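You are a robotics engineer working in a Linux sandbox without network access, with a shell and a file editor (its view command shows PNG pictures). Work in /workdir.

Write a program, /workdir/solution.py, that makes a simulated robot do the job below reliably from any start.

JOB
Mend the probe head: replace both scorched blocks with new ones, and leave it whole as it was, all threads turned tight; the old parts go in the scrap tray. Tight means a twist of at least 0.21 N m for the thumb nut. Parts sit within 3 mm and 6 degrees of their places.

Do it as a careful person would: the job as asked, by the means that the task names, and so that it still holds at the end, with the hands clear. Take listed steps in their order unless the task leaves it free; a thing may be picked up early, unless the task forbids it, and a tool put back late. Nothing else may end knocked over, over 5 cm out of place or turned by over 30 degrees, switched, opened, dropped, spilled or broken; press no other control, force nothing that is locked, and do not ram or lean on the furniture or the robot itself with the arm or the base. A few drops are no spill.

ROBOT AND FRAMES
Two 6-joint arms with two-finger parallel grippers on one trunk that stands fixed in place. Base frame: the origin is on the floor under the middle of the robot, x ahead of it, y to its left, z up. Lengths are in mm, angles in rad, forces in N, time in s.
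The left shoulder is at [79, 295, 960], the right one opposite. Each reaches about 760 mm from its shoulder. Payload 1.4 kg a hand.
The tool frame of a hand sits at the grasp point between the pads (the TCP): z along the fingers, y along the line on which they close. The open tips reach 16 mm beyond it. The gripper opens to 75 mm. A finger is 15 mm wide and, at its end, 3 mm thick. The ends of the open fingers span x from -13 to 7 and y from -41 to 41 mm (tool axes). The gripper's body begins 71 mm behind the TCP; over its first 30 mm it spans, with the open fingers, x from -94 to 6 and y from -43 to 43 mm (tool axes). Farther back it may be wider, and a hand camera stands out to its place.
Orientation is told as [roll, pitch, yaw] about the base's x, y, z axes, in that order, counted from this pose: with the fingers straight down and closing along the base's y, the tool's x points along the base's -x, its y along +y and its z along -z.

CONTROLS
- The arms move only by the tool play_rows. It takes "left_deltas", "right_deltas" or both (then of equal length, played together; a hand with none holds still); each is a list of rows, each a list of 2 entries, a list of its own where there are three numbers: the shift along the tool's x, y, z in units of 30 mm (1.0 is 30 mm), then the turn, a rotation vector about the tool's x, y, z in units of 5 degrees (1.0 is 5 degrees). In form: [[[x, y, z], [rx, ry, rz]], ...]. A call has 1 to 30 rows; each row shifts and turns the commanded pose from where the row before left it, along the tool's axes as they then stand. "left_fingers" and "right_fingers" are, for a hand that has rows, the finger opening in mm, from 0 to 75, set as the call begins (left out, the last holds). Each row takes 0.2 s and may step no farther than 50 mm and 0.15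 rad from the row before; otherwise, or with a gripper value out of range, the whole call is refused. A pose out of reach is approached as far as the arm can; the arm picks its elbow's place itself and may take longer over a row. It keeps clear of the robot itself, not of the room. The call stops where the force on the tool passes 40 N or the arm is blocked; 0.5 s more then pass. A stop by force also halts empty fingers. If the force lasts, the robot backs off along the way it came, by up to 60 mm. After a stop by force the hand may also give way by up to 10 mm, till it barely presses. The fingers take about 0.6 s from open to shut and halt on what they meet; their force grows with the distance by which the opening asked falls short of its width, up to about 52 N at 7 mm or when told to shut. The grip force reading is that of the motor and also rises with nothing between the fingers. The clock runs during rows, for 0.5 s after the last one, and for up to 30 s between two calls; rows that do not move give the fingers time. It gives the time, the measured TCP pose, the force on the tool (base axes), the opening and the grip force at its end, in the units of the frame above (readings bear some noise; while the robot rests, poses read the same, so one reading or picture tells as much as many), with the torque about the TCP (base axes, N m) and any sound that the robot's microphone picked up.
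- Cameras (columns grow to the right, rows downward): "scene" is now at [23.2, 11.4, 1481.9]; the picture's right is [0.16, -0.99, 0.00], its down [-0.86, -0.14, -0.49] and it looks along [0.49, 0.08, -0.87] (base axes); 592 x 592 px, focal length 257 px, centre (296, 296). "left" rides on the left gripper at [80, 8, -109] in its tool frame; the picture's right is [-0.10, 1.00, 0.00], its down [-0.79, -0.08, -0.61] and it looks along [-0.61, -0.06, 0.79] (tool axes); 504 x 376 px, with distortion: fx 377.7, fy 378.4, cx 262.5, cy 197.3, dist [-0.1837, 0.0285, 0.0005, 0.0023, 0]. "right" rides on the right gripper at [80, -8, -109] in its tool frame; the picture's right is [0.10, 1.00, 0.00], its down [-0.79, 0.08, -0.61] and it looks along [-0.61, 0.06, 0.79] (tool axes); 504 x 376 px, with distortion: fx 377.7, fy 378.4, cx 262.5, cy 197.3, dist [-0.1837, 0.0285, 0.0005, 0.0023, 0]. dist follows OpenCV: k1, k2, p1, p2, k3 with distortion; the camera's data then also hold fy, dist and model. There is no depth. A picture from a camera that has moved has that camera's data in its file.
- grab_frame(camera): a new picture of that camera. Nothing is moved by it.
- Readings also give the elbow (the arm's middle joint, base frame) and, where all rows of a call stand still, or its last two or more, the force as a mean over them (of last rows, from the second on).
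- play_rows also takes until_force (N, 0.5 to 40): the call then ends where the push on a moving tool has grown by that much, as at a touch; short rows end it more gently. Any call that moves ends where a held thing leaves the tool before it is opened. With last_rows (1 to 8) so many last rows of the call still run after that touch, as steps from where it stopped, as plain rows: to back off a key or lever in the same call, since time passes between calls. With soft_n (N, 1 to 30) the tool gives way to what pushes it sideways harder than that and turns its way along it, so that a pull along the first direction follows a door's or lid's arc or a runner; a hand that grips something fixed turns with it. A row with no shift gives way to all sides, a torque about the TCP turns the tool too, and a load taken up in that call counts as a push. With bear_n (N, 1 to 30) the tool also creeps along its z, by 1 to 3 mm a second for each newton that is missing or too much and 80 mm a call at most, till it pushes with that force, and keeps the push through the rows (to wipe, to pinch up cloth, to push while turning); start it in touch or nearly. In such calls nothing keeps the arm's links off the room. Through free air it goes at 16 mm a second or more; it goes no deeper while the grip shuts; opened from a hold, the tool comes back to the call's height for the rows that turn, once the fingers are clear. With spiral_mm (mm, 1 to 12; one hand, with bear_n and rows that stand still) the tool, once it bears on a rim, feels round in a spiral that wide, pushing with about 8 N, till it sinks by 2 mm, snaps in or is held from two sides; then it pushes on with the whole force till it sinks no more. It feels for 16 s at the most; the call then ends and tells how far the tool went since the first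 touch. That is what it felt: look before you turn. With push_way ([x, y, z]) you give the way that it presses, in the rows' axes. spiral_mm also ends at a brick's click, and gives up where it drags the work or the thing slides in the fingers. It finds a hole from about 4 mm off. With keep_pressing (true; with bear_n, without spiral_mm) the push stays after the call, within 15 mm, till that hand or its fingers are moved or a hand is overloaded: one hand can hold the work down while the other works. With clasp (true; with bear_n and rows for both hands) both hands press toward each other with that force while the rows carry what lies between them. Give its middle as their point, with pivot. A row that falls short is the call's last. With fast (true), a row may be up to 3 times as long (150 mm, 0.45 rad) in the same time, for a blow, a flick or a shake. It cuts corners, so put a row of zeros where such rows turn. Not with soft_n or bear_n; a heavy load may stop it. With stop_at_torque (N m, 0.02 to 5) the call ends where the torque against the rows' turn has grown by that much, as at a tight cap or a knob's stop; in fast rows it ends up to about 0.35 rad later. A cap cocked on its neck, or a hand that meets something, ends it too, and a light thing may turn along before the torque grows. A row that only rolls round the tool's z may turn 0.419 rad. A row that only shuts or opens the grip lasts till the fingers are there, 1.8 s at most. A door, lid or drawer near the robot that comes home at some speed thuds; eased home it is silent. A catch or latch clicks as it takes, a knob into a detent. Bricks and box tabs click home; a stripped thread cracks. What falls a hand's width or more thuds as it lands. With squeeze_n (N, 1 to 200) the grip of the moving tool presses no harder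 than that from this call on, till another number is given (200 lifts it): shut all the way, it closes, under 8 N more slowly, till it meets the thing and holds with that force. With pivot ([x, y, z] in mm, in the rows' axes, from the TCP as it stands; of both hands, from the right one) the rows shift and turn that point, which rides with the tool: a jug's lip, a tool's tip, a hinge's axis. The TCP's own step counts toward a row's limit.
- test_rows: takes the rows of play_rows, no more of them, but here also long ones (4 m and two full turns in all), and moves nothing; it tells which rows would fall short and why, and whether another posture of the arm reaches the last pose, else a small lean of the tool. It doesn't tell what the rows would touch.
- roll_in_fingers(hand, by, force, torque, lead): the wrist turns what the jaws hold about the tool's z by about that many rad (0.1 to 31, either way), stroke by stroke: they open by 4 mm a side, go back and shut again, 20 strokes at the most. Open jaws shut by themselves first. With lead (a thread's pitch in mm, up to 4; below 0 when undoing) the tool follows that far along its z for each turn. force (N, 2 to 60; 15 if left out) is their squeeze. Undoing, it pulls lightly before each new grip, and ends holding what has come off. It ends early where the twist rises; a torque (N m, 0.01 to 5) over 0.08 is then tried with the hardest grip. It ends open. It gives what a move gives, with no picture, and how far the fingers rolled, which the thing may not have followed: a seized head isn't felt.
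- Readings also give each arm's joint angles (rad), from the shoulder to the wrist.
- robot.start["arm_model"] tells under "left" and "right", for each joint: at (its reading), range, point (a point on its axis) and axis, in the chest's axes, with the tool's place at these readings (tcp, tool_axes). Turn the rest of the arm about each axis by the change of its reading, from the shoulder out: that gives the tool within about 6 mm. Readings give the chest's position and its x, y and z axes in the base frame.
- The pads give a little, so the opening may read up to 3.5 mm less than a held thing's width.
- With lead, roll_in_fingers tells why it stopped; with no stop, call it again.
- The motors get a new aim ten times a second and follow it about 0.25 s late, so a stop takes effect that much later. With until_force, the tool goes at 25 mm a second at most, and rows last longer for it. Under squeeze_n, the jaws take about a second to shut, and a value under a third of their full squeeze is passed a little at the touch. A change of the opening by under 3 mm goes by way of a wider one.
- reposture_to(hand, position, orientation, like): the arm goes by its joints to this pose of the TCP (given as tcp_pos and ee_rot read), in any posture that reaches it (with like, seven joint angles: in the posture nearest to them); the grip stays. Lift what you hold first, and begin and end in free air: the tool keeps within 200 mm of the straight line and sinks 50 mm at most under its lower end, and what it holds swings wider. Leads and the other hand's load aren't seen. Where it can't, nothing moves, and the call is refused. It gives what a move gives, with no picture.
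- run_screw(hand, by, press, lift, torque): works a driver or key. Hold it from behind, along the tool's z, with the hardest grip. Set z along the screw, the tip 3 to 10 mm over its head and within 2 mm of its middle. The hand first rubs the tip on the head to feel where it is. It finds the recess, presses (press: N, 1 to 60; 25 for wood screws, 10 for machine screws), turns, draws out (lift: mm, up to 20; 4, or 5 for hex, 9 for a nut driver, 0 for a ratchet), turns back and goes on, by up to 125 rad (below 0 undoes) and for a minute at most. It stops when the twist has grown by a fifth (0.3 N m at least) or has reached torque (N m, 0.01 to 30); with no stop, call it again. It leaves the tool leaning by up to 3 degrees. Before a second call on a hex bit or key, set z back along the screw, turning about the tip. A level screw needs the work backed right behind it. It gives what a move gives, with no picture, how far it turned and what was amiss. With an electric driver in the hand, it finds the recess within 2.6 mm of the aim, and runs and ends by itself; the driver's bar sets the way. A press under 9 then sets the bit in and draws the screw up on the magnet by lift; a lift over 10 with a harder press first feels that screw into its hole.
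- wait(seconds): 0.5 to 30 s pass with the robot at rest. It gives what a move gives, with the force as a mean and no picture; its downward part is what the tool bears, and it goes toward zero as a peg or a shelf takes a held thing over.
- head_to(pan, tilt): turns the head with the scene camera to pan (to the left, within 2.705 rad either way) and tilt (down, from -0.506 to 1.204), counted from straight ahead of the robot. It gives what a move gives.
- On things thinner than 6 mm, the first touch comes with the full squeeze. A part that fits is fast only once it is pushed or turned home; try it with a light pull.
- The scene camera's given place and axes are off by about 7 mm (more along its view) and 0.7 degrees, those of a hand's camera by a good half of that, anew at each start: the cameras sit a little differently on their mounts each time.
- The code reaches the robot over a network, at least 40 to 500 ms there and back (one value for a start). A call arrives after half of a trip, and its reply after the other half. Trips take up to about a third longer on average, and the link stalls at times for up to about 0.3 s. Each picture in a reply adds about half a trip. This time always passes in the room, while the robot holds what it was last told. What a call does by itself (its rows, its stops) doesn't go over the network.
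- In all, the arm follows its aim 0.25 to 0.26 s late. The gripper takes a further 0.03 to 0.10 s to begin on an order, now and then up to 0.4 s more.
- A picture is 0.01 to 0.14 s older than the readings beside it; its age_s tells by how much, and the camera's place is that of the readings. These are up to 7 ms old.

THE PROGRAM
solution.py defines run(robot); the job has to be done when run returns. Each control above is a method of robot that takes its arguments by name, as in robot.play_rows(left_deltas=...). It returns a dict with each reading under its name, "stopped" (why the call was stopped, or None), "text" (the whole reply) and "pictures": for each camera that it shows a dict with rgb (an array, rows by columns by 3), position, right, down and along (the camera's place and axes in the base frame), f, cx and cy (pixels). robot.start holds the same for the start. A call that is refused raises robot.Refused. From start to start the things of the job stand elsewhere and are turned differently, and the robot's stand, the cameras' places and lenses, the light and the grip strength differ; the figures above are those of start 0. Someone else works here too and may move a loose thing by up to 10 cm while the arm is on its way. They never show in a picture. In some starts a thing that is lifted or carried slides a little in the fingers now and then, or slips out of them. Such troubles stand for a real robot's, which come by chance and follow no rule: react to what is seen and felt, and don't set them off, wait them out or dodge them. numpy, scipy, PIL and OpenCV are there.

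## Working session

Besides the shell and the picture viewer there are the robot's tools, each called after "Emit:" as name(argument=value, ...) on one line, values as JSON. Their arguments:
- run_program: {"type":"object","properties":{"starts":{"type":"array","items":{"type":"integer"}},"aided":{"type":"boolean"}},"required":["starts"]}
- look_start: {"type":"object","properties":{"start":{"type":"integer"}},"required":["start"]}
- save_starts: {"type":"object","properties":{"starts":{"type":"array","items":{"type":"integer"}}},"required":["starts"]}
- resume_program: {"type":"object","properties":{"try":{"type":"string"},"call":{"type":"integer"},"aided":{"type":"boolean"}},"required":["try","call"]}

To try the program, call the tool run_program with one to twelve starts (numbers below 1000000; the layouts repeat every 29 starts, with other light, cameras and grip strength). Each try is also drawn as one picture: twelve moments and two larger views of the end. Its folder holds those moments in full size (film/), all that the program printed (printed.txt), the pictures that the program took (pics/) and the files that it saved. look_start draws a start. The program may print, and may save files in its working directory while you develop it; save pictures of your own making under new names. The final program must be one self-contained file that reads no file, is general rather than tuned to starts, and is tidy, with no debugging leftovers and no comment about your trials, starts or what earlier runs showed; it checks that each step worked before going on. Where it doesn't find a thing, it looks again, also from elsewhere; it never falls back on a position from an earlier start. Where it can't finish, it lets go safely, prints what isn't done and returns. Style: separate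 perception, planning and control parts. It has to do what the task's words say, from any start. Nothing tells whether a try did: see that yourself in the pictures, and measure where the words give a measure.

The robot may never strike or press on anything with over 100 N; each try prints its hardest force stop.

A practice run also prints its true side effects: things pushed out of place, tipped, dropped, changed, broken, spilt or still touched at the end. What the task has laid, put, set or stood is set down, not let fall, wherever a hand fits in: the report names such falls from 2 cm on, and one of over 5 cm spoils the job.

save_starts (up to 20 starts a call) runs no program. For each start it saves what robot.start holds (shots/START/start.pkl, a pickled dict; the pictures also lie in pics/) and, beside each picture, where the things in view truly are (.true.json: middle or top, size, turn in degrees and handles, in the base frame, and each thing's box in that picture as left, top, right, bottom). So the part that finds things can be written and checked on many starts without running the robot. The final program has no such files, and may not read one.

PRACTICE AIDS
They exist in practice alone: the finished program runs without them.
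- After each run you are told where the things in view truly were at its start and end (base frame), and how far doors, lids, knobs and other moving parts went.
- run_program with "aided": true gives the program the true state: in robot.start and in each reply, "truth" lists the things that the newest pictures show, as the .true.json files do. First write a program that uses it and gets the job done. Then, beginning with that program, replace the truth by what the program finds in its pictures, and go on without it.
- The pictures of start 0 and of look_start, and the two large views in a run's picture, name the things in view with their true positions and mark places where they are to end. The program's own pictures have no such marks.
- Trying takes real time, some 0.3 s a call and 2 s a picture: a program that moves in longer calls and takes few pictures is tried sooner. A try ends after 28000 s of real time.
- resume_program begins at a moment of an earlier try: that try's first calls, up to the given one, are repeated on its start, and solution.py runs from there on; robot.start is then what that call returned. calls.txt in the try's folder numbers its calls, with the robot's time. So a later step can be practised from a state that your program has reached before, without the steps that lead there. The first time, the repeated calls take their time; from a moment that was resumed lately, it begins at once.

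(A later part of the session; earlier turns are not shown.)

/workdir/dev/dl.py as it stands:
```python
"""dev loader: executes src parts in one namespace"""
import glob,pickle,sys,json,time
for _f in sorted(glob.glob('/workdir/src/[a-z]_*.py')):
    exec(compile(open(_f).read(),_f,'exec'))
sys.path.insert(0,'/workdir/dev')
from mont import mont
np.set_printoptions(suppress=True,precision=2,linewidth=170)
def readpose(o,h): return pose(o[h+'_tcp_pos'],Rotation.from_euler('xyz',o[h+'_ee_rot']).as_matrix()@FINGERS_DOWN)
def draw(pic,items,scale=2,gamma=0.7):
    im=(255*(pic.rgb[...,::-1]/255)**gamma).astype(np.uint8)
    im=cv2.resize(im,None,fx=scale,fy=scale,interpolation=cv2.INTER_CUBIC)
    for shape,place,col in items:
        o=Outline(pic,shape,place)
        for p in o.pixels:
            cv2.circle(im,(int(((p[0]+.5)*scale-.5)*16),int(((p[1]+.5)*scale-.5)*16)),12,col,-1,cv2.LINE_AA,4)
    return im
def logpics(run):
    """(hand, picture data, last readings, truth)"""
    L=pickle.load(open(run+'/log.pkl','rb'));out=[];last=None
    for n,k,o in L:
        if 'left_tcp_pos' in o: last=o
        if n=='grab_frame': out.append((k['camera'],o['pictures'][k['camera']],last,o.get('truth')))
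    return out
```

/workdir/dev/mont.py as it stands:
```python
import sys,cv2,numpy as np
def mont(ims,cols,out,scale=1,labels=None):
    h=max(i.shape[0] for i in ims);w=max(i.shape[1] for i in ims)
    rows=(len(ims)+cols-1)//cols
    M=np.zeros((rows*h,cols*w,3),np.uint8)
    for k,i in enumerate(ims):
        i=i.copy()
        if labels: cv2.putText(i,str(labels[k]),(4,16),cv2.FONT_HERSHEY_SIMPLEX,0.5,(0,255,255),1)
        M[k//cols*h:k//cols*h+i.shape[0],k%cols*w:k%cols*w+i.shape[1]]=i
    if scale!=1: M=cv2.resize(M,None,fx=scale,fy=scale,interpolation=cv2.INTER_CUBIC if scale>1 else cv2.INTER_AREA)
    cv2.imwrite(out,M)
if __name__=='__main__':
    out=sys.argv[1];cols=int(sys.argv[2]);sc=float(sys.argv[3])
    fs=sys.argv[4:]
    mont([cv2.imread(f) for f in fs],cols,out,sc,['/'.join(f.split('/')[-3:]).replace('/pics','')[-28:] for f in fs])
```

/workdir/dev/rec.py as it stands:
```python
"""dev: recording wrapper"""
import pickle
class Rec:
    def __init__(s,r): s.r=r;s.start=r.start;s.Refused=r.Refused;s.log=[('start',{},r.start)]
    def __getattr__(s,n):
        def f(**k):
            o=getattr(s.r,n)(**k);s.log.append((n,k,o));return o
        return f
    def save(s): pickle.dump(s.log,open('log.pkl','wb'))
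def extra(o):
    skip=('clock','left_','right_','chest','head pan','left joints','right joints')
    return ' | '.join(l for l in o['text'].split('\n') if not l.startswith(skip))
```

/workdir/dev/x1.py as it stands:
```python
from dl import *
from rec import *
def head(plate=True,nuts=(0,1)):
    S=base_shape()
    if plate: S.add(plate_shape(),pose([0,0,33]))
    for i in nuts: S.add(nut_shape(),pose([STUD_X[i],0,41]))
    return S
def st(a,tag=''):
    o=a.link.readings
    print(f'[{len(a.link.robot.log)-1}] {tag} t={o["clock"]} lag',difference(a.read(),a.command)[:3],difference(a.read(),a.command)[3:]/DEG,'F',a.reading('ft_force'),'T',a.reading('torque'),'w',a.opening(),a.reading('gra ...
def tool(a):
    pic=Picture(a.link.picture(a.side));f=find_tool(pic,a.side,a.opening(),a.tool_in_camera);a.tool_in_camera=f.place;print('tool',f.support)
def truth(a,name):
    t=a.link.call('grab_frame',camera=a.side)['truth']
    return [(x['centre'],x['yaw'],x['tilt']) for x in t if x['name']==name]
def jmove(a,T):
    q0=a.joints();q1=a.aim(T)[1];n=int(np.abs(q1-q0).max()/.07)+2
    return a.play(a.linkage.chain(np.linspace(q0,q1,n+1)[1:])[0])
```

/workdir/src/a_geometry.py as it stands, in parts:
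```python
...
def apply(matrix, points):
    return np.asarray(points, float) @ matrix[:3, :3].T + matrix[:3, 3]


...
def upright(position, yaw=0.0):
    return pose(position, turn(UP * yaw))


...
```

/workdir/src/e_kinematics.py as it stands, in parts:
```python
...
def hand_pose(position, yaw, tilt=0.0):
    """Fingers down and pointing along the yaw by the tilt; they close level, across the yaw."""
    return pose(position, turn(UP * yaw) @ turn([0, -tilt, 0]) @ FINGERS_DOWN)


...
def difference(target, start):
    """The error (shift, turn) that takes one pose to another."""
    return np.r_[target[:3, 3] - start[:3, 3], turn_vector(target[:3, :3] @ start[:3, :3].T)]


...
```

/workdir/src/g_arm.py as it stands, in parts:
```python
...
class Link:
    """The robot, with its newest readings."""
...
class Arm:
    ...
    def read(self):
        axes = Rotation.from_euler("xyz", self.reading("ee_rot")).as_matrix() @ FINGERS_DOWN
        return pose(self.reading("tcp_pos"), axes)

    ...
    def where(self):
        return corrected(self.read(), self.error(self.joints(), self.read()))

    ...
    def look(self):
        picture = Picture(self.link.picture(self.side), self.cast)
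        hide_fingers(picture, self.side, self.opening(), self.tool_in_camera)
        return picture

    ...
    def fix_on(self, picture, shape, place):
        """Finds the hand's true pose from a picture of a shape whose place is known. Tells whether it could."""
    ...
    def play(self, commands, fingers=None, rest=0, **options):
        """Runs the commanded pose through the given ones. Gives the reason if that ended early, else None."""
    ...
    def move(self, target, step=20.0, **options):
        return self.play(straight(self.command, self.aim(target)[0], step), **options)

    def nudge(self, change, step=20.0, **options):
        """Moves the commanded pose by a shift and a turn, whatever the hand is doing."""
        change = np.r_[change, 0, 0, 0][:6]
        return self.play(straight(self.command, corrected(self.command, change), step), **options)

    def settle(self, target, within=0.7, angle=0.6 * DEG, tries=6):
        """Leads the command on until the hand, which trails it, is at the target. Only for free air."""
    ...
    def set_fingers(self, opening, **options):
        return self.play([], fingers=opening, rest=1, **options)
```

View /workdir/v/a.png

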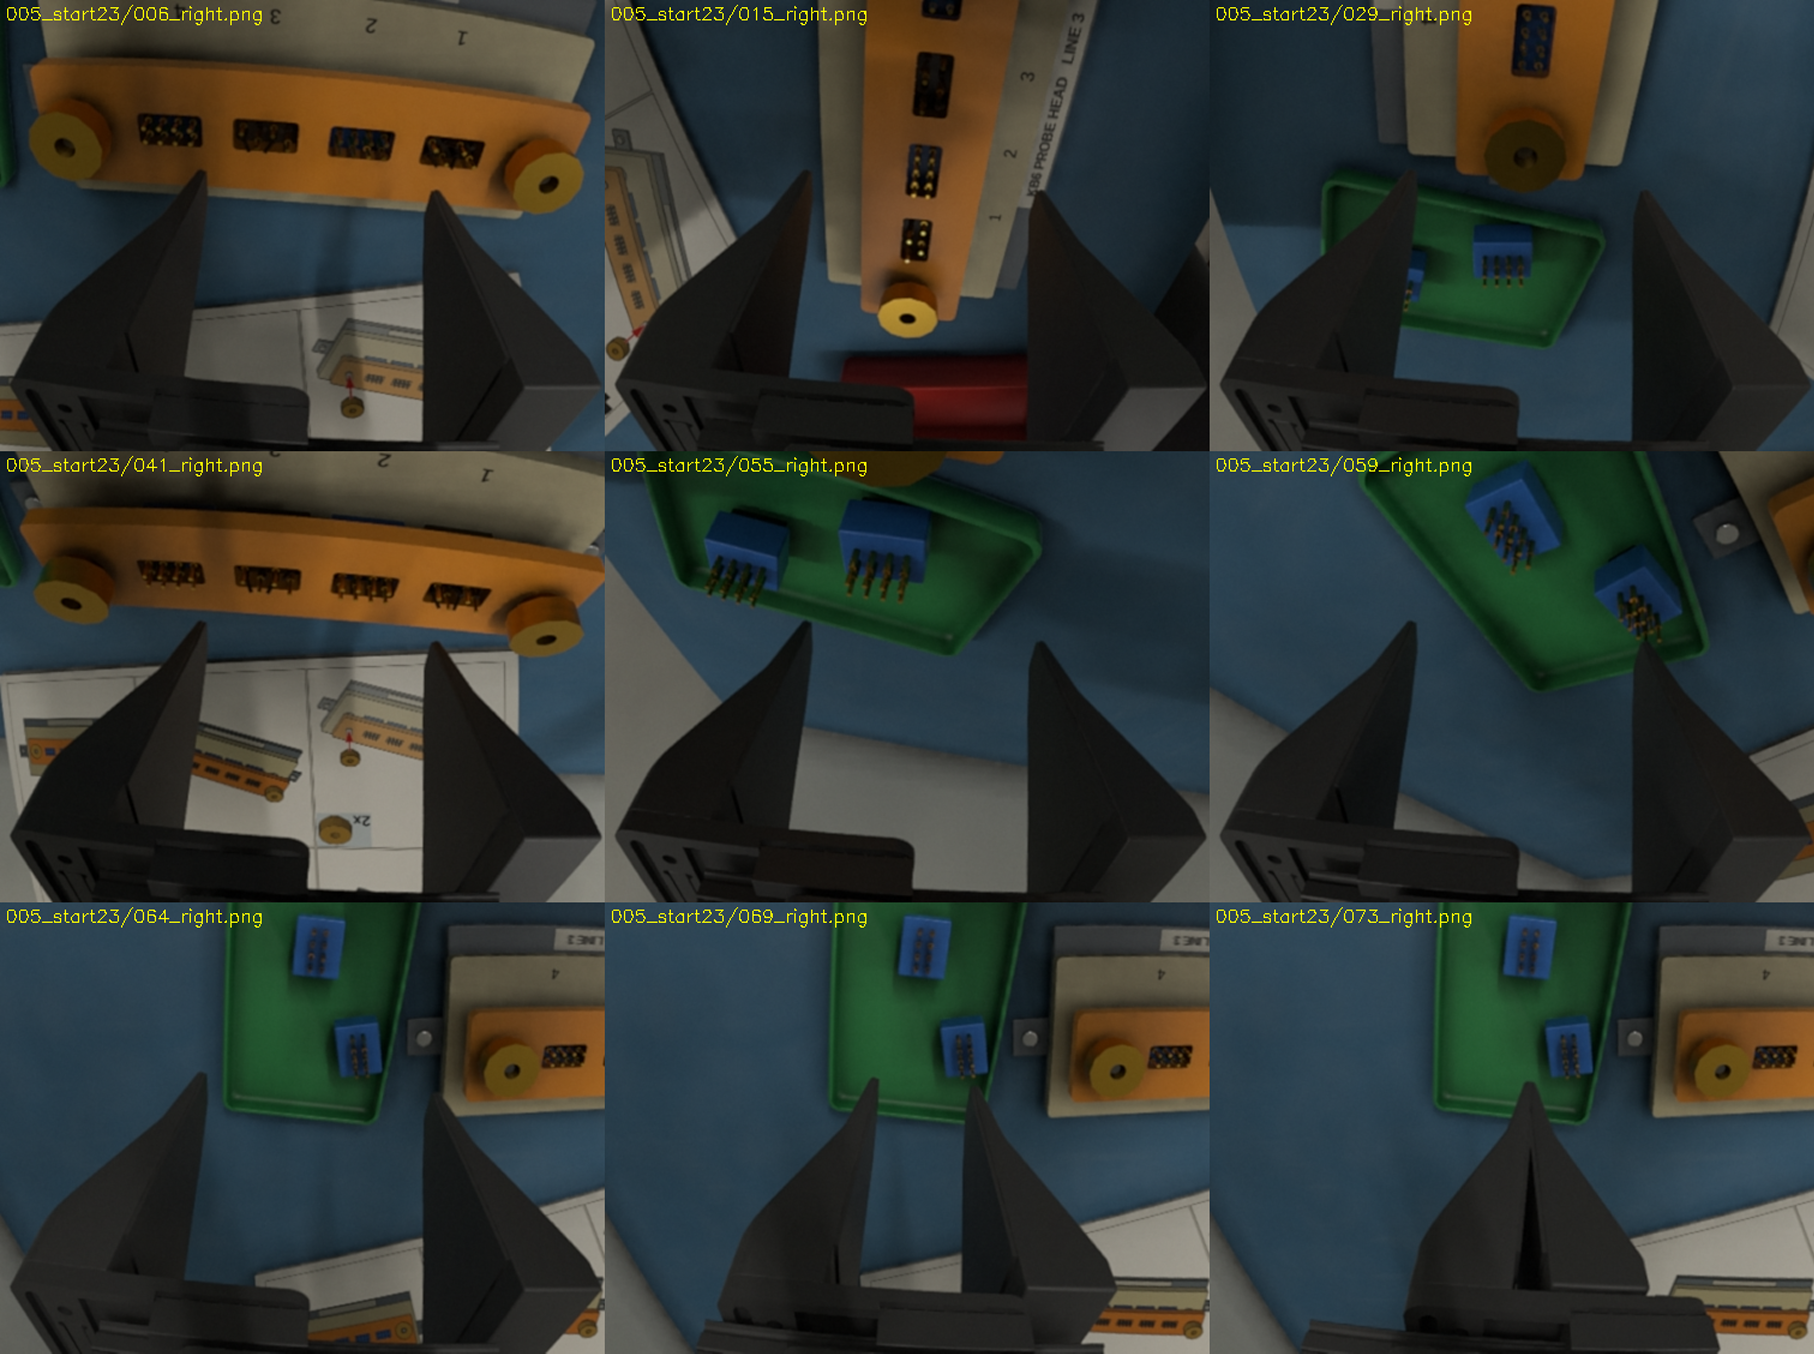

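```bash
cd /workdir; cat >> dev/x1.py <<'EOF'
def keep(name,link,*arms,**more):
    n=len(link.robot.log)-1
    pickle.dump(dict(start={k:v for k,v in link.robot.start.items()} if 'arm_model' in link.robot.start else link.first,arms=[(a.side,a.calibration.information,a.calibration.evidence,a.calibration.weights,a.command,a.tool_in_camera,a.local_error,a.local_place) for a in arms],more=more),open(f'ck_{name}.pkl','wb'))
    print('CHECKPOINT',name,'call',n)
def restore(path,robot):
    d=pickle.load(open(path,'rb'));now=robot.start;robot.start=d['start'];link=Link(robot);arms=[]
    for side,i,e,w,c,t,le,lp in d['arms']:
        a=Arm(link,side);a.calibration.information,a.calibration.evidence,a.calibration.weights,a.command,a.tool_in_camera,a.local_error,a.local_place=i,e,w,c,t,le,lp;arms.append(a)
    link.readings=now;link.first=d['start']
    return (link,*arms)
def arc(a,p,y0,y1,dz=0,tilt=0,step=.13,**k):
    n=int(abs(y1-y0)/step)+1
    T=np.array([hand_pose(np.array(p)+UP*dz*i/n,y0+(y1-y0)*i/n,tilt) for i in range(1,n+1)])
    c,q,room=a.aim(T)
    if room.min()<0: print('ROOM',room.min())
    return a.play(c,**k)
EOF
cat > solution.py <<'EOF'
import sys; sys.path.insert(0,'/workdir/dev')
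from x1 import *
def run(robot):
    robot=Rec(robot)
    try: go(robot)
    finally: robot.save()
def go(robot):
    link=Link(robot);L,R=Arm(link,'left'),Arm(link,'right')
    F=upright([388.9,35.4,720],-45*DEG);S=head()
    jmove(L,hand_pose([200,330,990],10*DEG));jmove(R,hand_pose([200,-330,990],-10*DEG))
    a=L
    jmove(a,hand_pose([260,130,930],-20*DEG));tool(a)
    for p,y in(([-60,-40,130],-10),([-94,-10,100],30),([-94,0,90],-37),([-94,0,90],-110)):
        jmove(a,hand_pose(apply(F,p),y*DEG));print(a.fix_on(a.look(),S,F),a.local_error)
    y0,y1=-117*DEG,33*DEG
    p=apply(F,[-94,0,63.])
    jmove(a,hand_pose(p+UP*20,y0));a.move(hand_pose(p,y0),fingers=40);print(a.fix_on(a.look(),S,F));a.settle(hand_pose(p,y0));st(a)
    keep('a',link,L,R)
    S=head(nuts=(1,))
    # breakaway
    a.set_fingers(0,squeeze_n=25);st(a,'grip')
    y=y0
    for i in range(10):
        arc(a,p,y,y+2*DEG);y+=2*DEG;st(a,f'y={(y-y0)/DEG:.0f}')
    print(truth(a,'thumb nut'))
    for k in range(14):
        arc(a,p,y,y1,dz=.6);p[2]+=.6;st(a,f'stroke {k} miss {difference(a.where(),hand_pose(p,y1))[:3]}')
        z0=a.read()[2,3];a.nudge([0,0,3]);rise=a.read()[2,3]-z0;st(a,f'pull rise {rise:.1f}');print(truth(a,'thumb nut'))
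        if rise>1.8 and k>3:
            a.nudge([0,0,3]);rise=a.read()[2,3]-z0;st(a,f'pull rise {rise:.1f}')
            if rise>4.2: break
        a.move(hand_pose(p,y1))
        a.set_fingers(40);arc(a,p,y1,y0,step=.3,fast=True);y=y0;st(a,'back');a.set_fingers(0);st(a,'grip')
    keep('b',link,L,R)
    a.nudge([0,0,20]);st(a);print(truth(a,'thumb nut'))
    for p,y in(([-94,0,100],33),([-110,0,90],-37),([-120,0,75],-37)):
        a.move(hand_pose(apply(F,p),y*DEG));print(a.fix_on(a.look(),S,F),a.local_error)
EOF
```

```text
(no output)
```

Emit:
run_program(starts=[14], aided=true)

```text
start 14: the program ran to its end; ended at 227 s after 134 calls; force stops 0; side effects: ph nut0 is still touched; picture: runs/008_start14/film.png
truly, at the start (base frame, mm): guard plate middle [389.0, 35.0, 757.0], turned -45.0 degrees; probe block middle [521.0, -176.0, 743.0], turned -31.0 degrees; probe block middle [375.0, 49.0, 747.0], turned -45.0 degrees; probe block middle [581.0, -170.0, 743.0], turned 40.0 degrees; probe block middle [429.0, -5.0, 747.0], turned -45.0 degrees; thumb nut middle [322.0, 102.0, 769.0], turned -45.0 degrees; thumb nut middle [455.0, -31.0, 769.0], turned -45.0 degrees; scorched block middle [349.0, 76.0, 747.0], turned -45.0 degrees; scorched block middle [402.0, 22.0, 747.0], turned -45.0 degrees; scrap tray top [246.0, 232.0, 724.0], turned -29.0 degrees; scrap tray middle [246.0, 232.0, 735.0], turned -29.0 degrees; leaflet middle [550.0, 282.0, 853.0], turned -48.0 degrees; green spares tray middle [554.0, -188.0, 728.0], turned -56.0 degrees
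truly, at the end (base frame, mm): guard plate middle [389.0, 35.0, 757.0], turned -45.0 degrees; probe block middle [521.0, -176.0, 743.0], turned -31.0 degrees; probe block middle [375.0, 49.0, 747.0], turned -45.0 degrees; probe block middle [581.0, -170.0, 743.0], turned 40.0 degrees; probe block middle [429.0, -5.0, 747.0], turned -45.0 degrees; thumb nut middle [322.0, 102.0, 777.0], turned -140.0 degrees; thumb nut middle [455.0, -31.0, 769.0], turned -45.0 degrees; scorched block middle [349.0, 76.0, 747.0], turned -45.0 degrees; scorched block middle [402.0, 22.0, 747.0], turned -45.0 degrees; scrap tray top [246.0, 232.0, 724.0], turned -29.0 degrees; scrap tray middle [246.0, 232.0, 735.0], turned -29.0 degrees; leaflet middle [550.0, 282.0, 853.0], turned -48.0 degrees; green spares tray middle [554.0, -188.0, 728.0], turned -56.0 degrees
truly, parts that move: mailer right back ear turns from 90 (shut) to 0 (open) degrees: 0 at the start, 0 to 0 on the way, 0 at the end; mailer right outer wall turns from 90 (shut) to 0 (open) degrees: 0 at the start, 0 to 0 on the way, 0 at the end; mailer right lid wing turns from 90 (shut) to 0 (open) degrees: 0 at the start, 0 to 0 on the way, 0 at the end
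6] [ 0.73 -0.48 -0.53] F [ 2.6 -1.1 -3.2] T [ 0.05  0.07 -0.08] w 27.4 26.8 
[([322.0, 102.0, 775.0], 147.0, 0), ([455.0, -31.0, 769.0], -45.0, 0)]
[104] back t=174.9 lag [-1.57 -1.67 -0.13] [-0.    0.05 -0.04] F [ 1.9 -1.7 -1.4] T [ 0.06 -0.01  0.04] w 40.3 0.0 
[105] grip t=176.5 lag [-0.77 -2.07  0.67] [ 0.04  0.15 -0.16] F [-0.4  0.   0.7] T [-0.03 -0.07  0.03] w 29.3 20.9 
[106] stroke 11 miss [0.74 0.73 0.5 ] t=181.5 lag [0.64 0.63 0.34] [ 0.75 -0.61 -1.1 ] F [3.3 0.4 2.2] T [ 0.1   0.08 -0.08] w 28.9 20.7 
[107] pull rise 0.7 t=182.4 lag [ 0.74  0.63 -1.96] [ 0.74 -0.68 -0.87] F [ 3.5 -1.5 -3. ] T [ 0.09  0.06 -0.01] w 28.9 20.7 
[([322.0, 102.0, 776.0], -64.0, 0), ([455.0, -31.0, 769.0], -45.0, 0)]
[111] back t=187.4 lag [-1.08 -1.87 -0.13] [0.14 0.23 0.06] F [ 1.5 -0.6 -1.8] T [0.03 0.01 0.06] w 39.9 0.1 
[112] grip t=188.9 lag [-0.78 -2.07 -0.23] [-0.    0.05 -0.44] F [ 0.3  0.  -0.1] T [-0.04 -0.05 -0.01] w 28.9 21.2 
[113] stroke 12 miss [ 0.61  1.01 -0.81] t=193.8 lag [ 0.54  0.93 -0.96] [ 0.62 -0.42 -0.93] F [2.5 0.5 0.6] T [ 0.08 -0.09 -0.06] w 28.9 20.9 
[114] pull rise 0.6 t=194.8 lag [ 0.34  1.23 -3.36] [ 0.72 -0.35 -0.82] F [-2.2  0.7 -7.9] T [ 0.01 -0.01 -0.04] w 28.9 21.2 
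[([322.0, 102.0, 776.0], 86.0, 0), ([455.0, -31.0, 769.0], -45.0, 0)]
[118] back t=199.8 lag [-0.78 -2.77  0.07] [-0.    0.05  0.19] F [ 1.7 -1.9 -0.2] T [-0.01  0.04  0.03] w 39.9 0.0 
[119] grip t=201.3 lag [-0.68 -2.57  0.47] [ 0.04  0.15 -0.22] F [-0.9  0.9  0.7] T [-0.11 -0.13 -0.02] w 27.4 20.4 
[120] stroke 13 miss [0.46 0.74 0.18] t=206.3 lag [0.34 0.62 0.04] [ 0.8  -0.78 -0.93] F [ 4.5 -0.7  1.5] T [ 0.24  0.18 -0.03] w 27.4 20.7 
[121] pull rise 0.5 t=207.2 lag [ 0.44  0.82 -2.46] [ 0.9  -0.71 -0.93] F [-2.1 -0.2 -5.1] T [0.06 0.04 0.01] w 27.4 19.4 
[([322.0, 102.0, 777.0], -125.0, 0), ([455.0, -31.0, 769.0], -45.0, 0)]
[125] back t=212.2 lag [-0.78 -1.97 -0.33] [ 0.04  0.15 -0.05] F [ 1.6 -2.  -1.3] T [-0.06 -0.03  0.03] w 40.3 0.0 
[126] grip t=213.7 lag [-0.98 -2.07  0.17] [-0.16 -0.01 -0.32] F [-1.7  2.1  0. ] T [ 0.   -0.02  0.03] w 28.9 20.8 
CHECKPOINT b call 126
[127]  t=215.2 lag [0. 0. 0.] [0. 0. 0.] F [-0.3 -0.2 -0.6] T [0.02 0.02 0.03] w 9.1 0.0 stopped in row 1 (left hand): the held thing left the tool; the commanded pose is now the measured one
[([322.0, 102.0, 777.0], -140.0, 0), ([455.0, -31.0, 769.0], -45.0, 0)]
True [ 0.07 -0.41 -0.41 -0.    0.   -0.  ]
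True [ 0.01 -0.2  -0.17 -0.    0.   -0.  ]
True [ 0.18 -0.75  0.94 -0.   -0.   -0.  ]
```

```bash
cd /workdir; cat runs/008*/printed.txt | cut -c1-190
```

```text
tool 0.8748311698854284
True [ 0.05 -0.05  0.03  0.    0.   -0.  ]
True [-0.18 -0.56 -0.28  0.   -0.   -0.  ]
True [ 0.36  0.1   0.27  0.   -0.    0.  ]
True [-0.02  0.14 -0.01  0.    0.    0.  ]
True
[16]  t=28.5 lag [ 0.05 -0.77  1.43] [-0.15 -0.06  0.17] F [0.2 0.7 0.2] T [-0.01  0.01 -0.02] w 39.9 0.1 
CHECKPOINT a call 16
[17] grip t=30.0 lag [ 0.35 -0.47  0.93] [-0.05 -0.11  0.05] F [0.3 1.3 2. ] T [0.09 0.11 0.01] w 27.7 20.7 
[18] y=2 t=31.0 lag [-0.16 -0.6   0.01] [-0.3   0.02 -0.32] F [-1.9  2.6 -1.1] T [-0.09 -0.01  0.02] w 27.7 24.9 
[19] y=4 t=32.0 lag [ 0.04 -0.45 -0.07] [ 0.09  0.15 -0.45] F [-1.4  2.3 -1.9] T [-0.14 -0.08 -0.03] w 27.4 24.3 
[20] y=6 t=33.0 lag [ 0.33 -0.09 -0.15] [-0.07  0.01 -1.24] F [-1.3  0.9  0.6] T [ 0.19  0.2  -0.11] w 27.4 24.0 
[21] y=8 t=33.9 lag [ 0.52  0.27 -0.24] [-0.01 -0.21 -0.82] F [-0.7  2.  -0.4] T [ 0.21  0.28 -0.03] w 27.4 24.2 
[22] y=10 t=35.0 lag [ 0.41  0.13 -0.23] [ 0.07 -0.01 -0.44] F [-1.6  2.2  0.2] T [-0.06 -0.1  -0.07] w 27.4 24.2 
[23] y=12 t=35.9 lag [-0.01 -0.61 -0.03] [ 0.17 -0.11 -0.66] F [-0.5  2.1 -3.6] T [-0.09 -0.11 -0.02] w 27.4 24.2 
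[24] y=14 t=36.9 lag [ 0.07  0.25 -0.03] [ 0.08  0.01 -0.38] F [-1.2  2.5 -3.9] T [-0.08 -0.27 -0.04] w 27.4 24.5 
[25] y=16 t=37.8 lag [ 0.14  0.3  -0.03] [ 0.14  0.05 -0.55] F [-3.5  3.3 -2.9] T [-0.04 -0.26 -0.03] w 27.4 24.0 
[26] y=18 t=38.7 lag [-0.09 -0.54 -0.13] [ 0.16 -0.14 -0.77] F [-0.2  1.4 -1. ] T [ 0.16  0.29 -0.05] w 27.4 24.4 
[27] y=20 t=39.7 lag [-0.02 -0.48 -0.04] [ 0.08 -0.25 -0.88] F [1.6 0.1 0.7] T [ 0.11  0.3  -0.05] w 27.4 24.0 
[([322.0, 102.0, 770.0], -30.0, 0), ([455.0, -31.0, 769.0], -45.0, 0)]
[29] stroke 0 miss [-0.03  1.18 -0.06] t=44.4 lag [-0.03  1.14 -0.14] [ 0.25 -0.18 -0.58] F [ 1.5 -0.1  0.7] T [-0.11 -0.22 -0.06] w 27.4 23.7 
[30] pull rise 0.5 t=45.3 lag [-0.33  0.74 -2.64] [ 0.25 -0.18 -0.41] F [ 0.5 -0.6 -5.9] T [-0.07  0.07 -0.08] w 27.4 24.1 
[([322.0, 102.0, 770.0], 100.0, 0), ([455.0, -31.0, 769.0], -45.0, 0)]
[34] back t=50.3 lag [-1.16  0.04 -0.31] [0.27 0.36 0.45] F [ 1.2 -1.  -1. ] T [-0.01  0.01  0.05] w 40.3 0.1 
[35] grip t=51.8 lag [-0.56 -1.06  0.89] [-0.16 -0.01  0.08] F [ 1.5 -0.9  2.6] T [0.2  0.17 0.04] w 28.9 20.4 
[36] stroke 1 miss [-0.18  0.59  0.66] t=56.7 lag [-0.24  0.54  0.55] [ 0.38  0.04 -0.65] F [0.9 0.8 2. ] T [-0.21 -0.1  -0.03] w 28.9 26.1 
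[37] pull rise 0.6 t=57.7 lag [-0.54  0.24 -1.85] [ 0.38  0.04 -0.65] F [-0.2  1.  -4. ] T [-0.26 -0.06  0.02] w 28.9 26.1 
[([322.0, 102.0, 770.0], -113.0, 0), ([455.0, -31.0, 769.0], -45.0, 0)]
[41] back t=62.7 lag [-1.56 -0.46  0.59] [0.04 0.15 0.35] F [ 1.2 -1.2 -1.6] T [-0.02  0.02  0.02] w 39.5 0.0 
[42] grip t=64.2 lag [-0.26 -1.16  0.89] [-0.01  0.04  0.07] F [0.2 0.1 0.4] T [0.08 0.12 0.02] w 29.3 21.4 
[43] stroke 2 miss [0.39 0.68 0.41] t=69.2 lag [0.36 0.64 0.35] [ 0.32 -0.28 -0.53] F [ 3.2 -0.7  4.4] T [ 0.15  0.   -0.05] w 29.3 21.1 
[44] pull rise 0.8 t=70.1 lag [-0.04  0.64 -1.85] [ 0.32 -0.28 -0.41] F [ 1.4 -0.6 -4.8] T [ 0.02  0.13 -0.06] w 29.3 21.1 
[([322.0, 102.0, 771.0], 37.0, 0), ([455.0, -31.0, 769.0], -45.0, 0)]
[48] back t=75.0 lag [-1.16 -0.56  0.09] [0.09 0.25 0.17] F [ 1.5 -2.  -1. ] T [-0.03  0.02 -0.02] w 40.3 0.0 
[49] grip t=76.6 lag [-0.66 -0.96  0.29] [-0.06  0.2  -0.05] F [-0.2  0.1  0. ] T [-0.04 -0.13 -0.03] w 27.4 20.6 
[50] stroke 3 miss [ 0.41  0.59 -0.28] t=81.5 lag [ 0.36  0.54 -0.35] [ 0.35 -0.32 -0.41] F [ 4.  -0.9  1.2] T [ 0.24  0.29 -0.05] w 27.4 26.2 
[51] pull rise 1.0 t=82.5 lag [-0.14  0.74 -2.35] [ 0.32 -0.28 -0.41] F [ 2.7 -1.5 -3.9] T [ 0.1   0.11 -0.04] w 27.4 26.7 
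[([322.0, 102.0, 772.0], -171.0, 0), ([455.0, -31.0, 769.0], -45.0, 0)]
[55] back t=87.4 lag [-1.36 -0.46 -0.12] [0.04 0.15 0.06] F [ 1.6 -1.3 -0.7] T [ 0.02 -0.01  0.02] w 40.3 0.1 
[56] grip t=89.0 lag [-0.46 -1.16  0.18] [-0.01  0.04 -0.04] F [-0.6  0.6 -1. ] T [-0.06 -0.05 -0.02] w 28.9 26.7 
[57] stroke 4 miss [-0.11  0.68 -0.07] t=93.9 lag [-0.14  0.64 -0.15] [ 0.22 -0.14 -0.75] F [-1.2  1.8 -0.5] T [ 0.02 -0.02  0.  ] w 28.5 25.5 
[58] pull rise 0.6 t=94.8 lag [-0.14  0.64 -2.55] [ 0.22 -0.14 -0.75] F [ 0.  -0.1 -4.8] T [-0.09 -0.04  0.  ] w 28.5 25.8 
[([322.0, 102.0, 772.0], -24.0, 0), ([455.0, -31.0, 769.0], -45.0, 0)]
[62] back t=99.9 lag [-1.47 -0.67 -0.82] [-0.01  0.17  0.29] F [ 1.9 -1.1 -1. ] T [0.01 0.   0.01] w 39.5 0.0 
[63] grip t=101.4 lag [-0.27 -1.17 -0.12] [-0.01  0.04  0.07] F [ 0.7 -0.2  0.5] T [0.02 0.04 0.  ] w 29.3 21.5 
[64] stroke 5 miss [ 0.18  1.19 -0.33] t=106.5 lag [ 0.16  1.14 -0.45] [ 0.46 -0.18 -0.53] F [-1.   0.9 -0.9] T [ 0.    0.   -0.04] w 29.3 21.7 
[65] pull rise 0.5 t=107.4 lag [ 0.36  1.34 -2.95] [ 0.46 -0.18 -0.53] F [ 0.4 -0.5 -2.9] T [-0.04 -0.03 -0.05] w 29.3 21.2 
[([322.0, 102.0, 773.0], 125.0, 0), ([455.0, -31.0, 769.0], -45.0, 0)]
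[69] back t=112.4 lag [-1.67 -1.47 -0.42] [0.15 0.1  0.24] F [ 1.8 -0.8 -1.3] T [-0.01  0.03  0.  ] w 40.3 0.1 
[70] grip t=113.9 lag [-0.87 -1.97 -0.22] [ 0.04  0.15 -0.05] F [-0.5 -1.   0.5] T [ 0.03 -0.05 -0.05] w 27.7 20.8 
[71] stroke 6 miss [ 0.82  0.91 -0.23] t=118.9 lag [ 0.75  0.84 -0.35] [ 0.64 -0.54 -0.59] F [3.6 0.  3.8] T [ 0.05  0.02 -0.05] w 27.4 25.7 
[72] pull rise 0.7 t=119.8 lag [ 0.65  1.14 -2.65] [ 0.64 -0.54 -0.59] F [ 3.6 -0.5 -1.5] T [ 0.09  0.21 -0.06] w 27.4 25.9 
[([322.0, 102.0, 773.0], -83.0, 0), ([455.0, -31.0, 769.0], -45.0, 0)]
[76] back t=124.8 lag [-1.57 -1.87 -0.52] [0.24 0.31 0.11] F [ 1.3 -0.3 -1. ] T [-0.06 -0.04  0.02] w 40.3 0.0 
[77] grip t=126.3 lag [-0.97 -1.87  0.08] [-0.18 -0.06 -0.03] F [-0.4 -0.4 -0.5] T [0.01 0.02 0.04] w 28.9 20.4 
[78] stroke 7 miss [ 0.71  1.01 -0.17] t=131.2 lag [ 0.65  0.93 -0.35] [ 0.59 -0.16 -0.99] F [ 3.  -0.1  3.8] T [-0.01 -0.01 -0.06] w 28.5 25.8 
[79] pull rise 0.5 t=132.2 lag [ 0.75  0.93 -2.85] [ 0.57 -0.24 -0.93] F [ 2.2 -0.6 -0.6] T [-0.04  0.04 -0.06] w 28.5 25.6 
[([322.0, 102.0, 774.0], 64.0, 0), ([455.0, -31.0, 769.0], -45.0, 0)]
[83] back t=137.2 lag [-1.67 -0.67 -0.72] [0.04 0.28 0.29] F [ 1.7 -1.5 -0.3] T [0.02 0.02 0.05] w 40.3 0.0 
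[84] grip t=138.7 lag [-0.57 -1.37  0.18] [-0.03 -0.01 -0.04] F [ 0.3 -0.1  0. ] T [0.03 0.05 0.02] w 29.3 21.8 
[85] stroke 8 miss [-0.07  0.12  0.13] t=143.7 lag [-0.15  0.03 -0.06] [ 0.81 -0.29 -0.71] F [2.7 1.5 0.7] T [ 0.02  0.09 -0.06] w 29.3 21.2 
[86] pull rise 0.8 t=144.6 lag [-0.45  0.23 -2.26] [ 0.81 -0.29 -0.71] F [ 1.6 -0.1 -6.5] T [-0.01  0.1  -0.09] w 29.3 20.9 
[([322.0, 102.0, 774.0], -147.0, 0), ([455.0, -31.0, 769.0], -45.0, 0)]
[90] back t=149.5 lag [-1.17 -1.17  0.08] [0.09 0.25 0.06] F [ 0.8 -1.5 -0.1] T [-0.01  0.04  0.02] w 40.3 0.1 
[91] grip t=151.2 lag [-0.87 -1.57 -0.12] [-0.    0.04 -0.16] F [-0.7  2.1  0.4] T [-0.01 -0.01  0.  ] w 28.1 27.5 
[92] stroke 9 miss [ 1.28  1.29 -0.02] t=156.1 lag [ 1.25  1.23 -0.16] [ 0.67 -0.38 -0.7 ] F [ 3.3 -0.1 -0.4] T [ 0.16  0.19 -0.06] w 27.4 23.3 
[93] pull rise 0.5 t=157.1 lag [ 0.45  0.93 -2.66] [ 0.48 -0.51 -0.47] F [ 1.5  0.2 -2.3] T [ 0.06  0.1  -0.07] w 27.4 23.0 
[([322.0, 102.0, 775.0], 7.0, 0), ([455.0, -31.0, 769.0], -45.0, 0)]
[97] back t=162.4 lag [-0.87 -0.77 -0.43] [0.24 0.31 0.11] F [ 2.3 -0.8 -1.1] T [0.04 0.03 0.05] w 40.3 0.0 
[98] grip t=163.9 lag [-0.57 -1.57  0.47] [ 0.1   0.12 -0.05] F [-1.8  2.2  0.3] T [-0.06 -0.07  0.03] w 28.9 21.1 
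[99] stroke 10 miss [ 0.61  0.71 -0.01] t=169.1 lag [ 0.55  0.63 -0.16] [ 0.62 -0.41 -0.59] F [2.7 0.8 3.6] T [ 0.22  0.15 -0.05] w 27.4 27.4 
[100] pull rise 0.9 t=170.0 lag [ 0.45  0.73 -2.26] [ 0.73 -0.48 -0.53] F [ 2.6 -1.1 -3.2] T [ 0.05  0.07 -0.08] w 27.4 26.8 
[([322.0, 102.0, 775.0], 147.0, 0), ([455.0, -31.0, 769.0], -45.0, 0)]
[104] back t=174.9 lag [-1.57 -1.67 -0.13] [-0.    0.05 -0.04] F [ 1.9 -1.7 -1.4] T [ 0.06 -0.01  0.04] w 40.3 0.0 
[105] grip t=176.5 lag [-0.77 -2.07  0.67] [ 0.04  0.15 -0.16] F [-0.4  0.   0.7] T [-0.03 -0.07  0.03] w 29.3 20.9 
[106] stroke 11 miss [0.74 0.73 0.5 ] t=181.5 lag [0.64 0.63 0.34] [ 0.75 -0.61 -1.1 ] F [3.3 0.4 2.2] T [ 0.1   0.08 -0.08] w 28.9 20.7 
[107] pull rise 0.7 t=182.4 lag [ 0.74  0.63 -1.96] [ 0.74 -0.68 -0.87] F [ 3.5 -1.5 -3. ] T [ 0.09  0.06 -0.01] w 28.9 20.7 
[([322.0, 102.0, 776.0], -64.0, 0), ([455.0, -31.0, 769.0], -45.0, 0)]
[111] back t=187.4 lag [-1.08 -1.87 -0.13] [0.14 0.23 0.06] F [ 1.5 -0.6 -1.8] T [0.03 0.01 0.06] w 39.9 0.1 
[112] grip t=188.9 lag [-0.78 -2.07 -0.23] [-0.    0.05 -0.44] F [ 0.3  0.  -0.1] T [-0.04 -0.05 -0.01] w 28.9 21.2 
[113] stroke 12 miss [ 0.61  1.01 -0.81] t=193.8 lag [ 0.54  0.93 -0.96] [ 0.62 -0.42 -0.93] F [2.5 0.5 0.6] T [ 0.08 -0.09 -0.06] w 28.9 20.9 
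[114] pull rise 0.6 t=194.8 lag [ 0.34  1.23 -3.36] [ 0.72 -0.35 -0.82] F [-2.2  0.7 -7.9] T [ 0.01 -0.01 -0.04] w 28.9 21.2 
[([322.0, 102.0, 776.0], 86.0, 0), ([455.0, -31.0, 769.0], -45.0, 0)]
[118] back t=199.8 lag [-0.78 -2.77  0.07] [-0.    0.05  0.19] F [ 1.7 -1.9 -0.2] T [-0.01  0.04  0.03] w 39.9 0.0 
[119] grip t=201.3 lag [-0.68 -2.57  0.47] [ 0.04  0.15 -0.22] F [-0.9  0.9  0.7] T [-0.11 -0.13 -0.02] w 27.4 20.4 
[120] stroke 13 miss [0.46 0.74 0.18] t=206.3 lag [0.34 0.62 0.04] [ 0.8  -0.78 -0.93] F [ 4.5 -0.7  1.5] T [ 0.24  0.18 -0.03] w 27.4 20.7 
[121] pull rise 0.5 t=207.2 lag [ 0.44  0.82 -2.46] [ 0.9  -0.71 -0.93] F [-2.1 -0.2 -5.1] T [0.06 0.04 0.01] w 27.4 19.4 
[([322.0, 102.0, 777.0], -125.0, 0), ([455.0, -31.0, 769.0], -45.0, 0)]
[125] back t=212.2 lag [-0.78 -1.97 -0.33] [ 0.04  0.15 -0.05] F [ 1.6 -2.  -1.3] T [-0.06 -0.03  0.03] w 40.3 0.0 
[126] grip t=213.7 lag [-0.98 -2.07  0.17] [-0.16 -0.01 -0.32] F [-1.7  2.1  0. ] T [ 0.   -0.02  0.03] w 28.9 20.8 
CHECKPOINT b call 126
[127]  t=215.2 lag [0. 0. 0.] [0. 0. 0.] F [-0.3 -0.2 -0.6] T [0.02 0.02 0.03] w 9.1 0.0 stopped in row 1 (left hand): the held thing left the tool; the commanded pose is now the measured on
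[([322.0, 102.0, 777.0], -140.0, 0), ([455.0, -31.0, 769.0], -45.0, 0)]
True [ 0.07 -0.41 -0.41 -0.    0.   -0.  ]
True [ 0.01 -0.2  -0.17 -0.    0.   -0.  ]
True [ 0.18 -0.75  0.94 -0.   -0.   -0.  ]
```

```bash
cd /workdir; ls runs/008_start14 runs/008_start14/pics | tail -22; tail -12 runs/008_start14/calls.txt; python dev/mont.py v/a.png 2 1.5 $(ls runs/008_start14/pics/*left.png | tail -4)
```

```text
100_left.json
100_left.png
109_left.json
109_left.png
117_left.json
117_left.png
125_left.json
125_left.png
133_left.json
133_left.png
141_left.json
141_left.png
149_left.json
149_left.png
155_left.json
155_left.png
158_left.json
158_left.png
160_left.json
160_left.png
162_left.json
162_left.png
123 208.5 s play_rows
124 209.6 s play_rows
125 212.2 s play_rows
126 213.7 s play_rows
127 215.2 s play_rows
128 215.4 s grab_frame
129 221.7 s play_rows
130 221.9 s grab_frame
131 225.4 s play_rows
132 225.6 s grab_frame
133 226.7 s play_rows
134 226.9 s grab_frame
```

View /workdir/v/a.png

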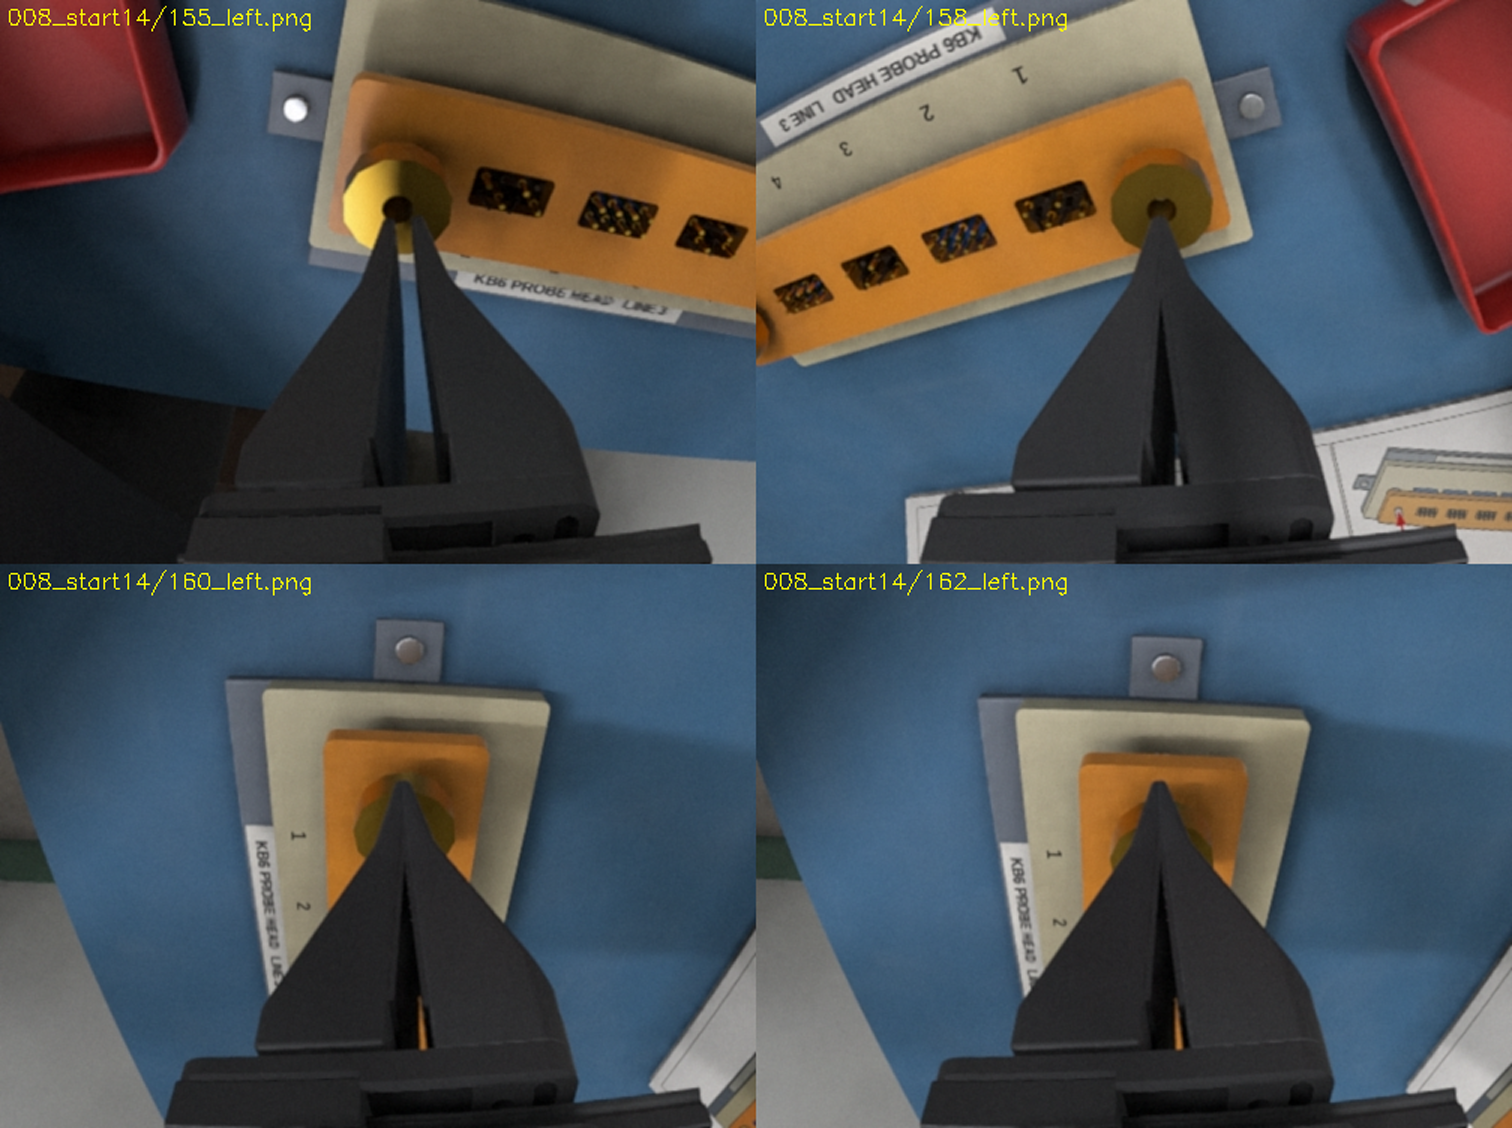

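```bash
cd /workdir
cat > solution.py <<'EOF'
import sys; sys.path.insert(0,'/workdir/dev')
from x1 import *
def run(robot):
    robot=Rec(robot)
    try: go(robot)
    finally: robot.save()
def go(robot):
    link,L,R=restore('/workdir/runs/008_start14/ck_b.pkl',robot)
    F=upright([388.9,35.4,720],-45*DEG);S=head(nuts=(1,))
    a=L
    y0,y1=-117*DEG,33*DEG
    p=apply(F,[-94,0,63.+14*.6]);y=y0
    for k in range(14):
        arc(a,p,y,y1,dz=.52);p[2]+=.52;st(a,f'stroke {k}')
        z0=a.read()[2,3];a.nudge([0,0,3]);rise=a.read()[2,3]-z0;st(a,f'pull rise {rise:.1f}');print(truth(a,'thumb nut')[0])
        if rise>1.5:
            a.nudge([0,0,3]);rise=a.read()[2,3]-z0;st(a,f'pull rise {rise:.1f}')
            if rise>4.2: break
        a.move(hand_pose(p,y1))
        a.set_fingers(40);arc(a,p,y1,y0,step=.3,fast=True);y=y0;a.set_fingers(0)
    keep('b',link,L,R)
    a.nudge([0,0,20]);st(a);print(truth(a,'thumb nut'))
    for p,y in(([-94,-40,100],33),([-94,20,100],33),([-70,0,95],-37),([-80,0,110],-90)):
        a.move(hand_pose(apply(F,p),y*DEG));print(a.fix_on(a.look(),S,F),a.local_error)
    keep('c',link,L,R)
EOF
```

```text
(no output)
```

Emit:
resume_program(try="runs/008_start14", call=126, aided=true)

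```text
start 14: the program ran to its end; ended at 271 s after 36 calls; force stops 0; side effects: ph nut0 is still touched; picture: runs/009_start14/film.png
truly, at the start (base frame, mm): guard plate middle [389.0, 35.0, 757.0], turned -45.0 degrees; probe block middle [521.0, -176.0, 743.0], turned -31.0 degrees; probe block middle [375.0, 49.0, 747.0], turned -45.0 degrees; probe block middle [581.0, -170.0, 743.0], turned 40.0 degrees; probe block middle [429.0, -5.0, 747.0], turned -45.0 degrees; thumb nut middle [322.0, 102.0, 769.0], turned -45.0 degrees; thumb nut middle [455.0, -31.0, 769.0], turned -45.0 degrees; scorched block middle [349.0, 76.0, 747.0], turned -45.0 degrees; scorched block middle [402.0, 22.0, 747.0], turned -45.0 degrees; scrap tray top [246.0, 232.0, 724.0], turned -29.0 degrees; scrap tray middle [246.0, 232.0, 735.0], turned -29.0 degrees; leaflet middle [550.0, 282.0, 853.0], turned -48.0 degrees; green spares tray middle [554.0, -188.0, 728.0], turned -56.0 degrees
truly, at the end (base frame, mm): guard plate middle [389.0, 35.0, 757.0], turned -45.0 degrees; probe block middle [521.0, -176.0, 743.0], turned -31.0 degrees; probe block middle [375.0, 49.0, 747.0], turned -45.0 degrees; probe block middle [581.0, -170.0, 743.0], turned 40.0 degrees; probe block middle [429.0, -5.0, 747.0], turned -45.0 degrees; thumb nut middle [331.0, 95.0, 813.0], turned -16.0 degrees; thumb nut middle [455.0, -31.0, 769.0], turned -45.0 degrees; scorched block middle [349.0, 76.0, 747.0], turned -45.0 degrees; scorched block middle [402.0, 22.0, 747.0], turned -45.0 degrees; scrap tray top [246.0, 232.0, 724.0], turned -29.0 degrees; scrap tray middle [246.0, 232.0, 735.0], turned -29.0 degrees; leaflet middle [550.0, 282.0, 853.0],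 turned -48.0 degrees; green spares tray middle [554.0, -188.0, 728.0], turned -56.0 degrees
truly, parts that move: mailer right back ear turns from 90 (shut) to 0 (open) degrees: 0 at the start, 0 to 0 on the way, 0 at the end; mailer right outer wall turns from 90 (shut) to 0 (open) degrees: 0 at the start, 0 to 0 on the way, 0 at the end; mailer right lid wing turns from 90 (shut) to 0 (open) degrees: 0 at the start, 0 to 0 on the way, 0 at the end
[1] stroke 0 t=218.7 lag [-0.06  0.02 -0.18] [ 0.7  -0.64 -0.7 ] F [ 3.2 -0.5  2.3] T [ 0.08  0.02 -0.01] w 28.9 27.5 
[2] pull rise 1.2 t=219.6 lag [ 0.14  0.42 -1.98] [ 0.61 -0.7  -0.58] F [ 2.6 -0.4 -1.5] T [ 0.01 -0.04  0.  ] w 28.9 26.7 
([322.0, 101.0, 778.0], 26.0, 1)
[8] stroke 1 t=231.0 lag [ 0.74  0.32 -0.01] [ 1.1  -0.71 -0.94] F [1.9 2.3 2.7] T [-0.06 -0.01 -0.01] w 28.9 21.2 
[9] pull rise 1.1 t=231.9 lag [ 0.54  0.02 -1.91] [ 1.14 -0.76 -0.82] F [ 3.2  1.6 -1.7] T [ 0.03  0.02 -0.02] w 28.9 20.8 
([322.0, 101.0, 778.0], 174.0, 1)
[15] stroke 2 t=243.6 lag [ 0.74  0.22 -0.73] [ 0.9  -0.92 -1.1 ] F [3.9 2.2 3.1] T [-0.04  0.01  0.  ] w 27.0 21.8 
[16] pull rise 1.6 t=244.5 lag [ 0.94  0.82 -2.13] [ 0.9  -0.92 -1.1 ] F [ 0.9  1.6 -1. ] T [ 0.02 -0.03  0.  ] w 27.0 21.6 
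([322.0, 101.0, 778.0], -36.0, 1)
[18] pull rise 3.6 t=245.8 lag [ 0.54  0.22 -3.13] [ 0.77 -0.94 -0.98] F [ 0.3  1.2 -2.1] T [ 0.05 -0.07  0.  ] w 27.0 21.4 
[23] stroke 3 t=256.8 lag [ 1.93  1.12 -1.75] [ 1.22 -0.98 -0.93] F [3.4 0.7 0.1] T [ 0.02  0.01 -0.05] w 27.7 22.6 
[24] pull rise 2.3 t=257.8 lag [ 1.53  0.72 -2.45] [ 1.09 -1.   -0.93] F [ 1.7  0.4 -2.6] T [-0.01 -0.06  0.01] w 27.7 22.2 
([322.0, 101.0, 780.0], 106.0, 1)
[26] pull rise 5.5 t=259.0 lag [ 0.33 -1.48 -2.25] [ 0.55 -0.81 -0.87] F [-0.1  0.5 -0.9] T [ 0.03 -0.03 -0.01] w 27.7 23.0 
CHECKPOINT b call 26
[27]  t=260.0 lag [-0.27 -1.08 -3.15] [ 0.45 -0.67 -0.81] F [ 0.7 -0.5 -2.7] T [ 0.02 -0.03  0.02] w 27.7 23.2 
[([320.0, 98.0, 802.0], 106.0, 0), ([455.0, -31.0, 769.0], -45.0, 0)]
True [ 0.14 -0.06  0.32 -0.    0.   -0.  ]
True [ 0.21 -0.08 -0.02 -0.    0.    0.  ]
True [-0.12 -0.46 -0.46 -0.    0.    0.  ]
True [-0.07  0.44 -0.23  0.    0.    0.  ]
CHECKPOINT c call 36
```

```bash
cd /workdir; python dev/mont.py v/a.png 2 1.8 $(ls runs/009_start14/pics/*left.png | tail -4)
```

```text
(no output)
```

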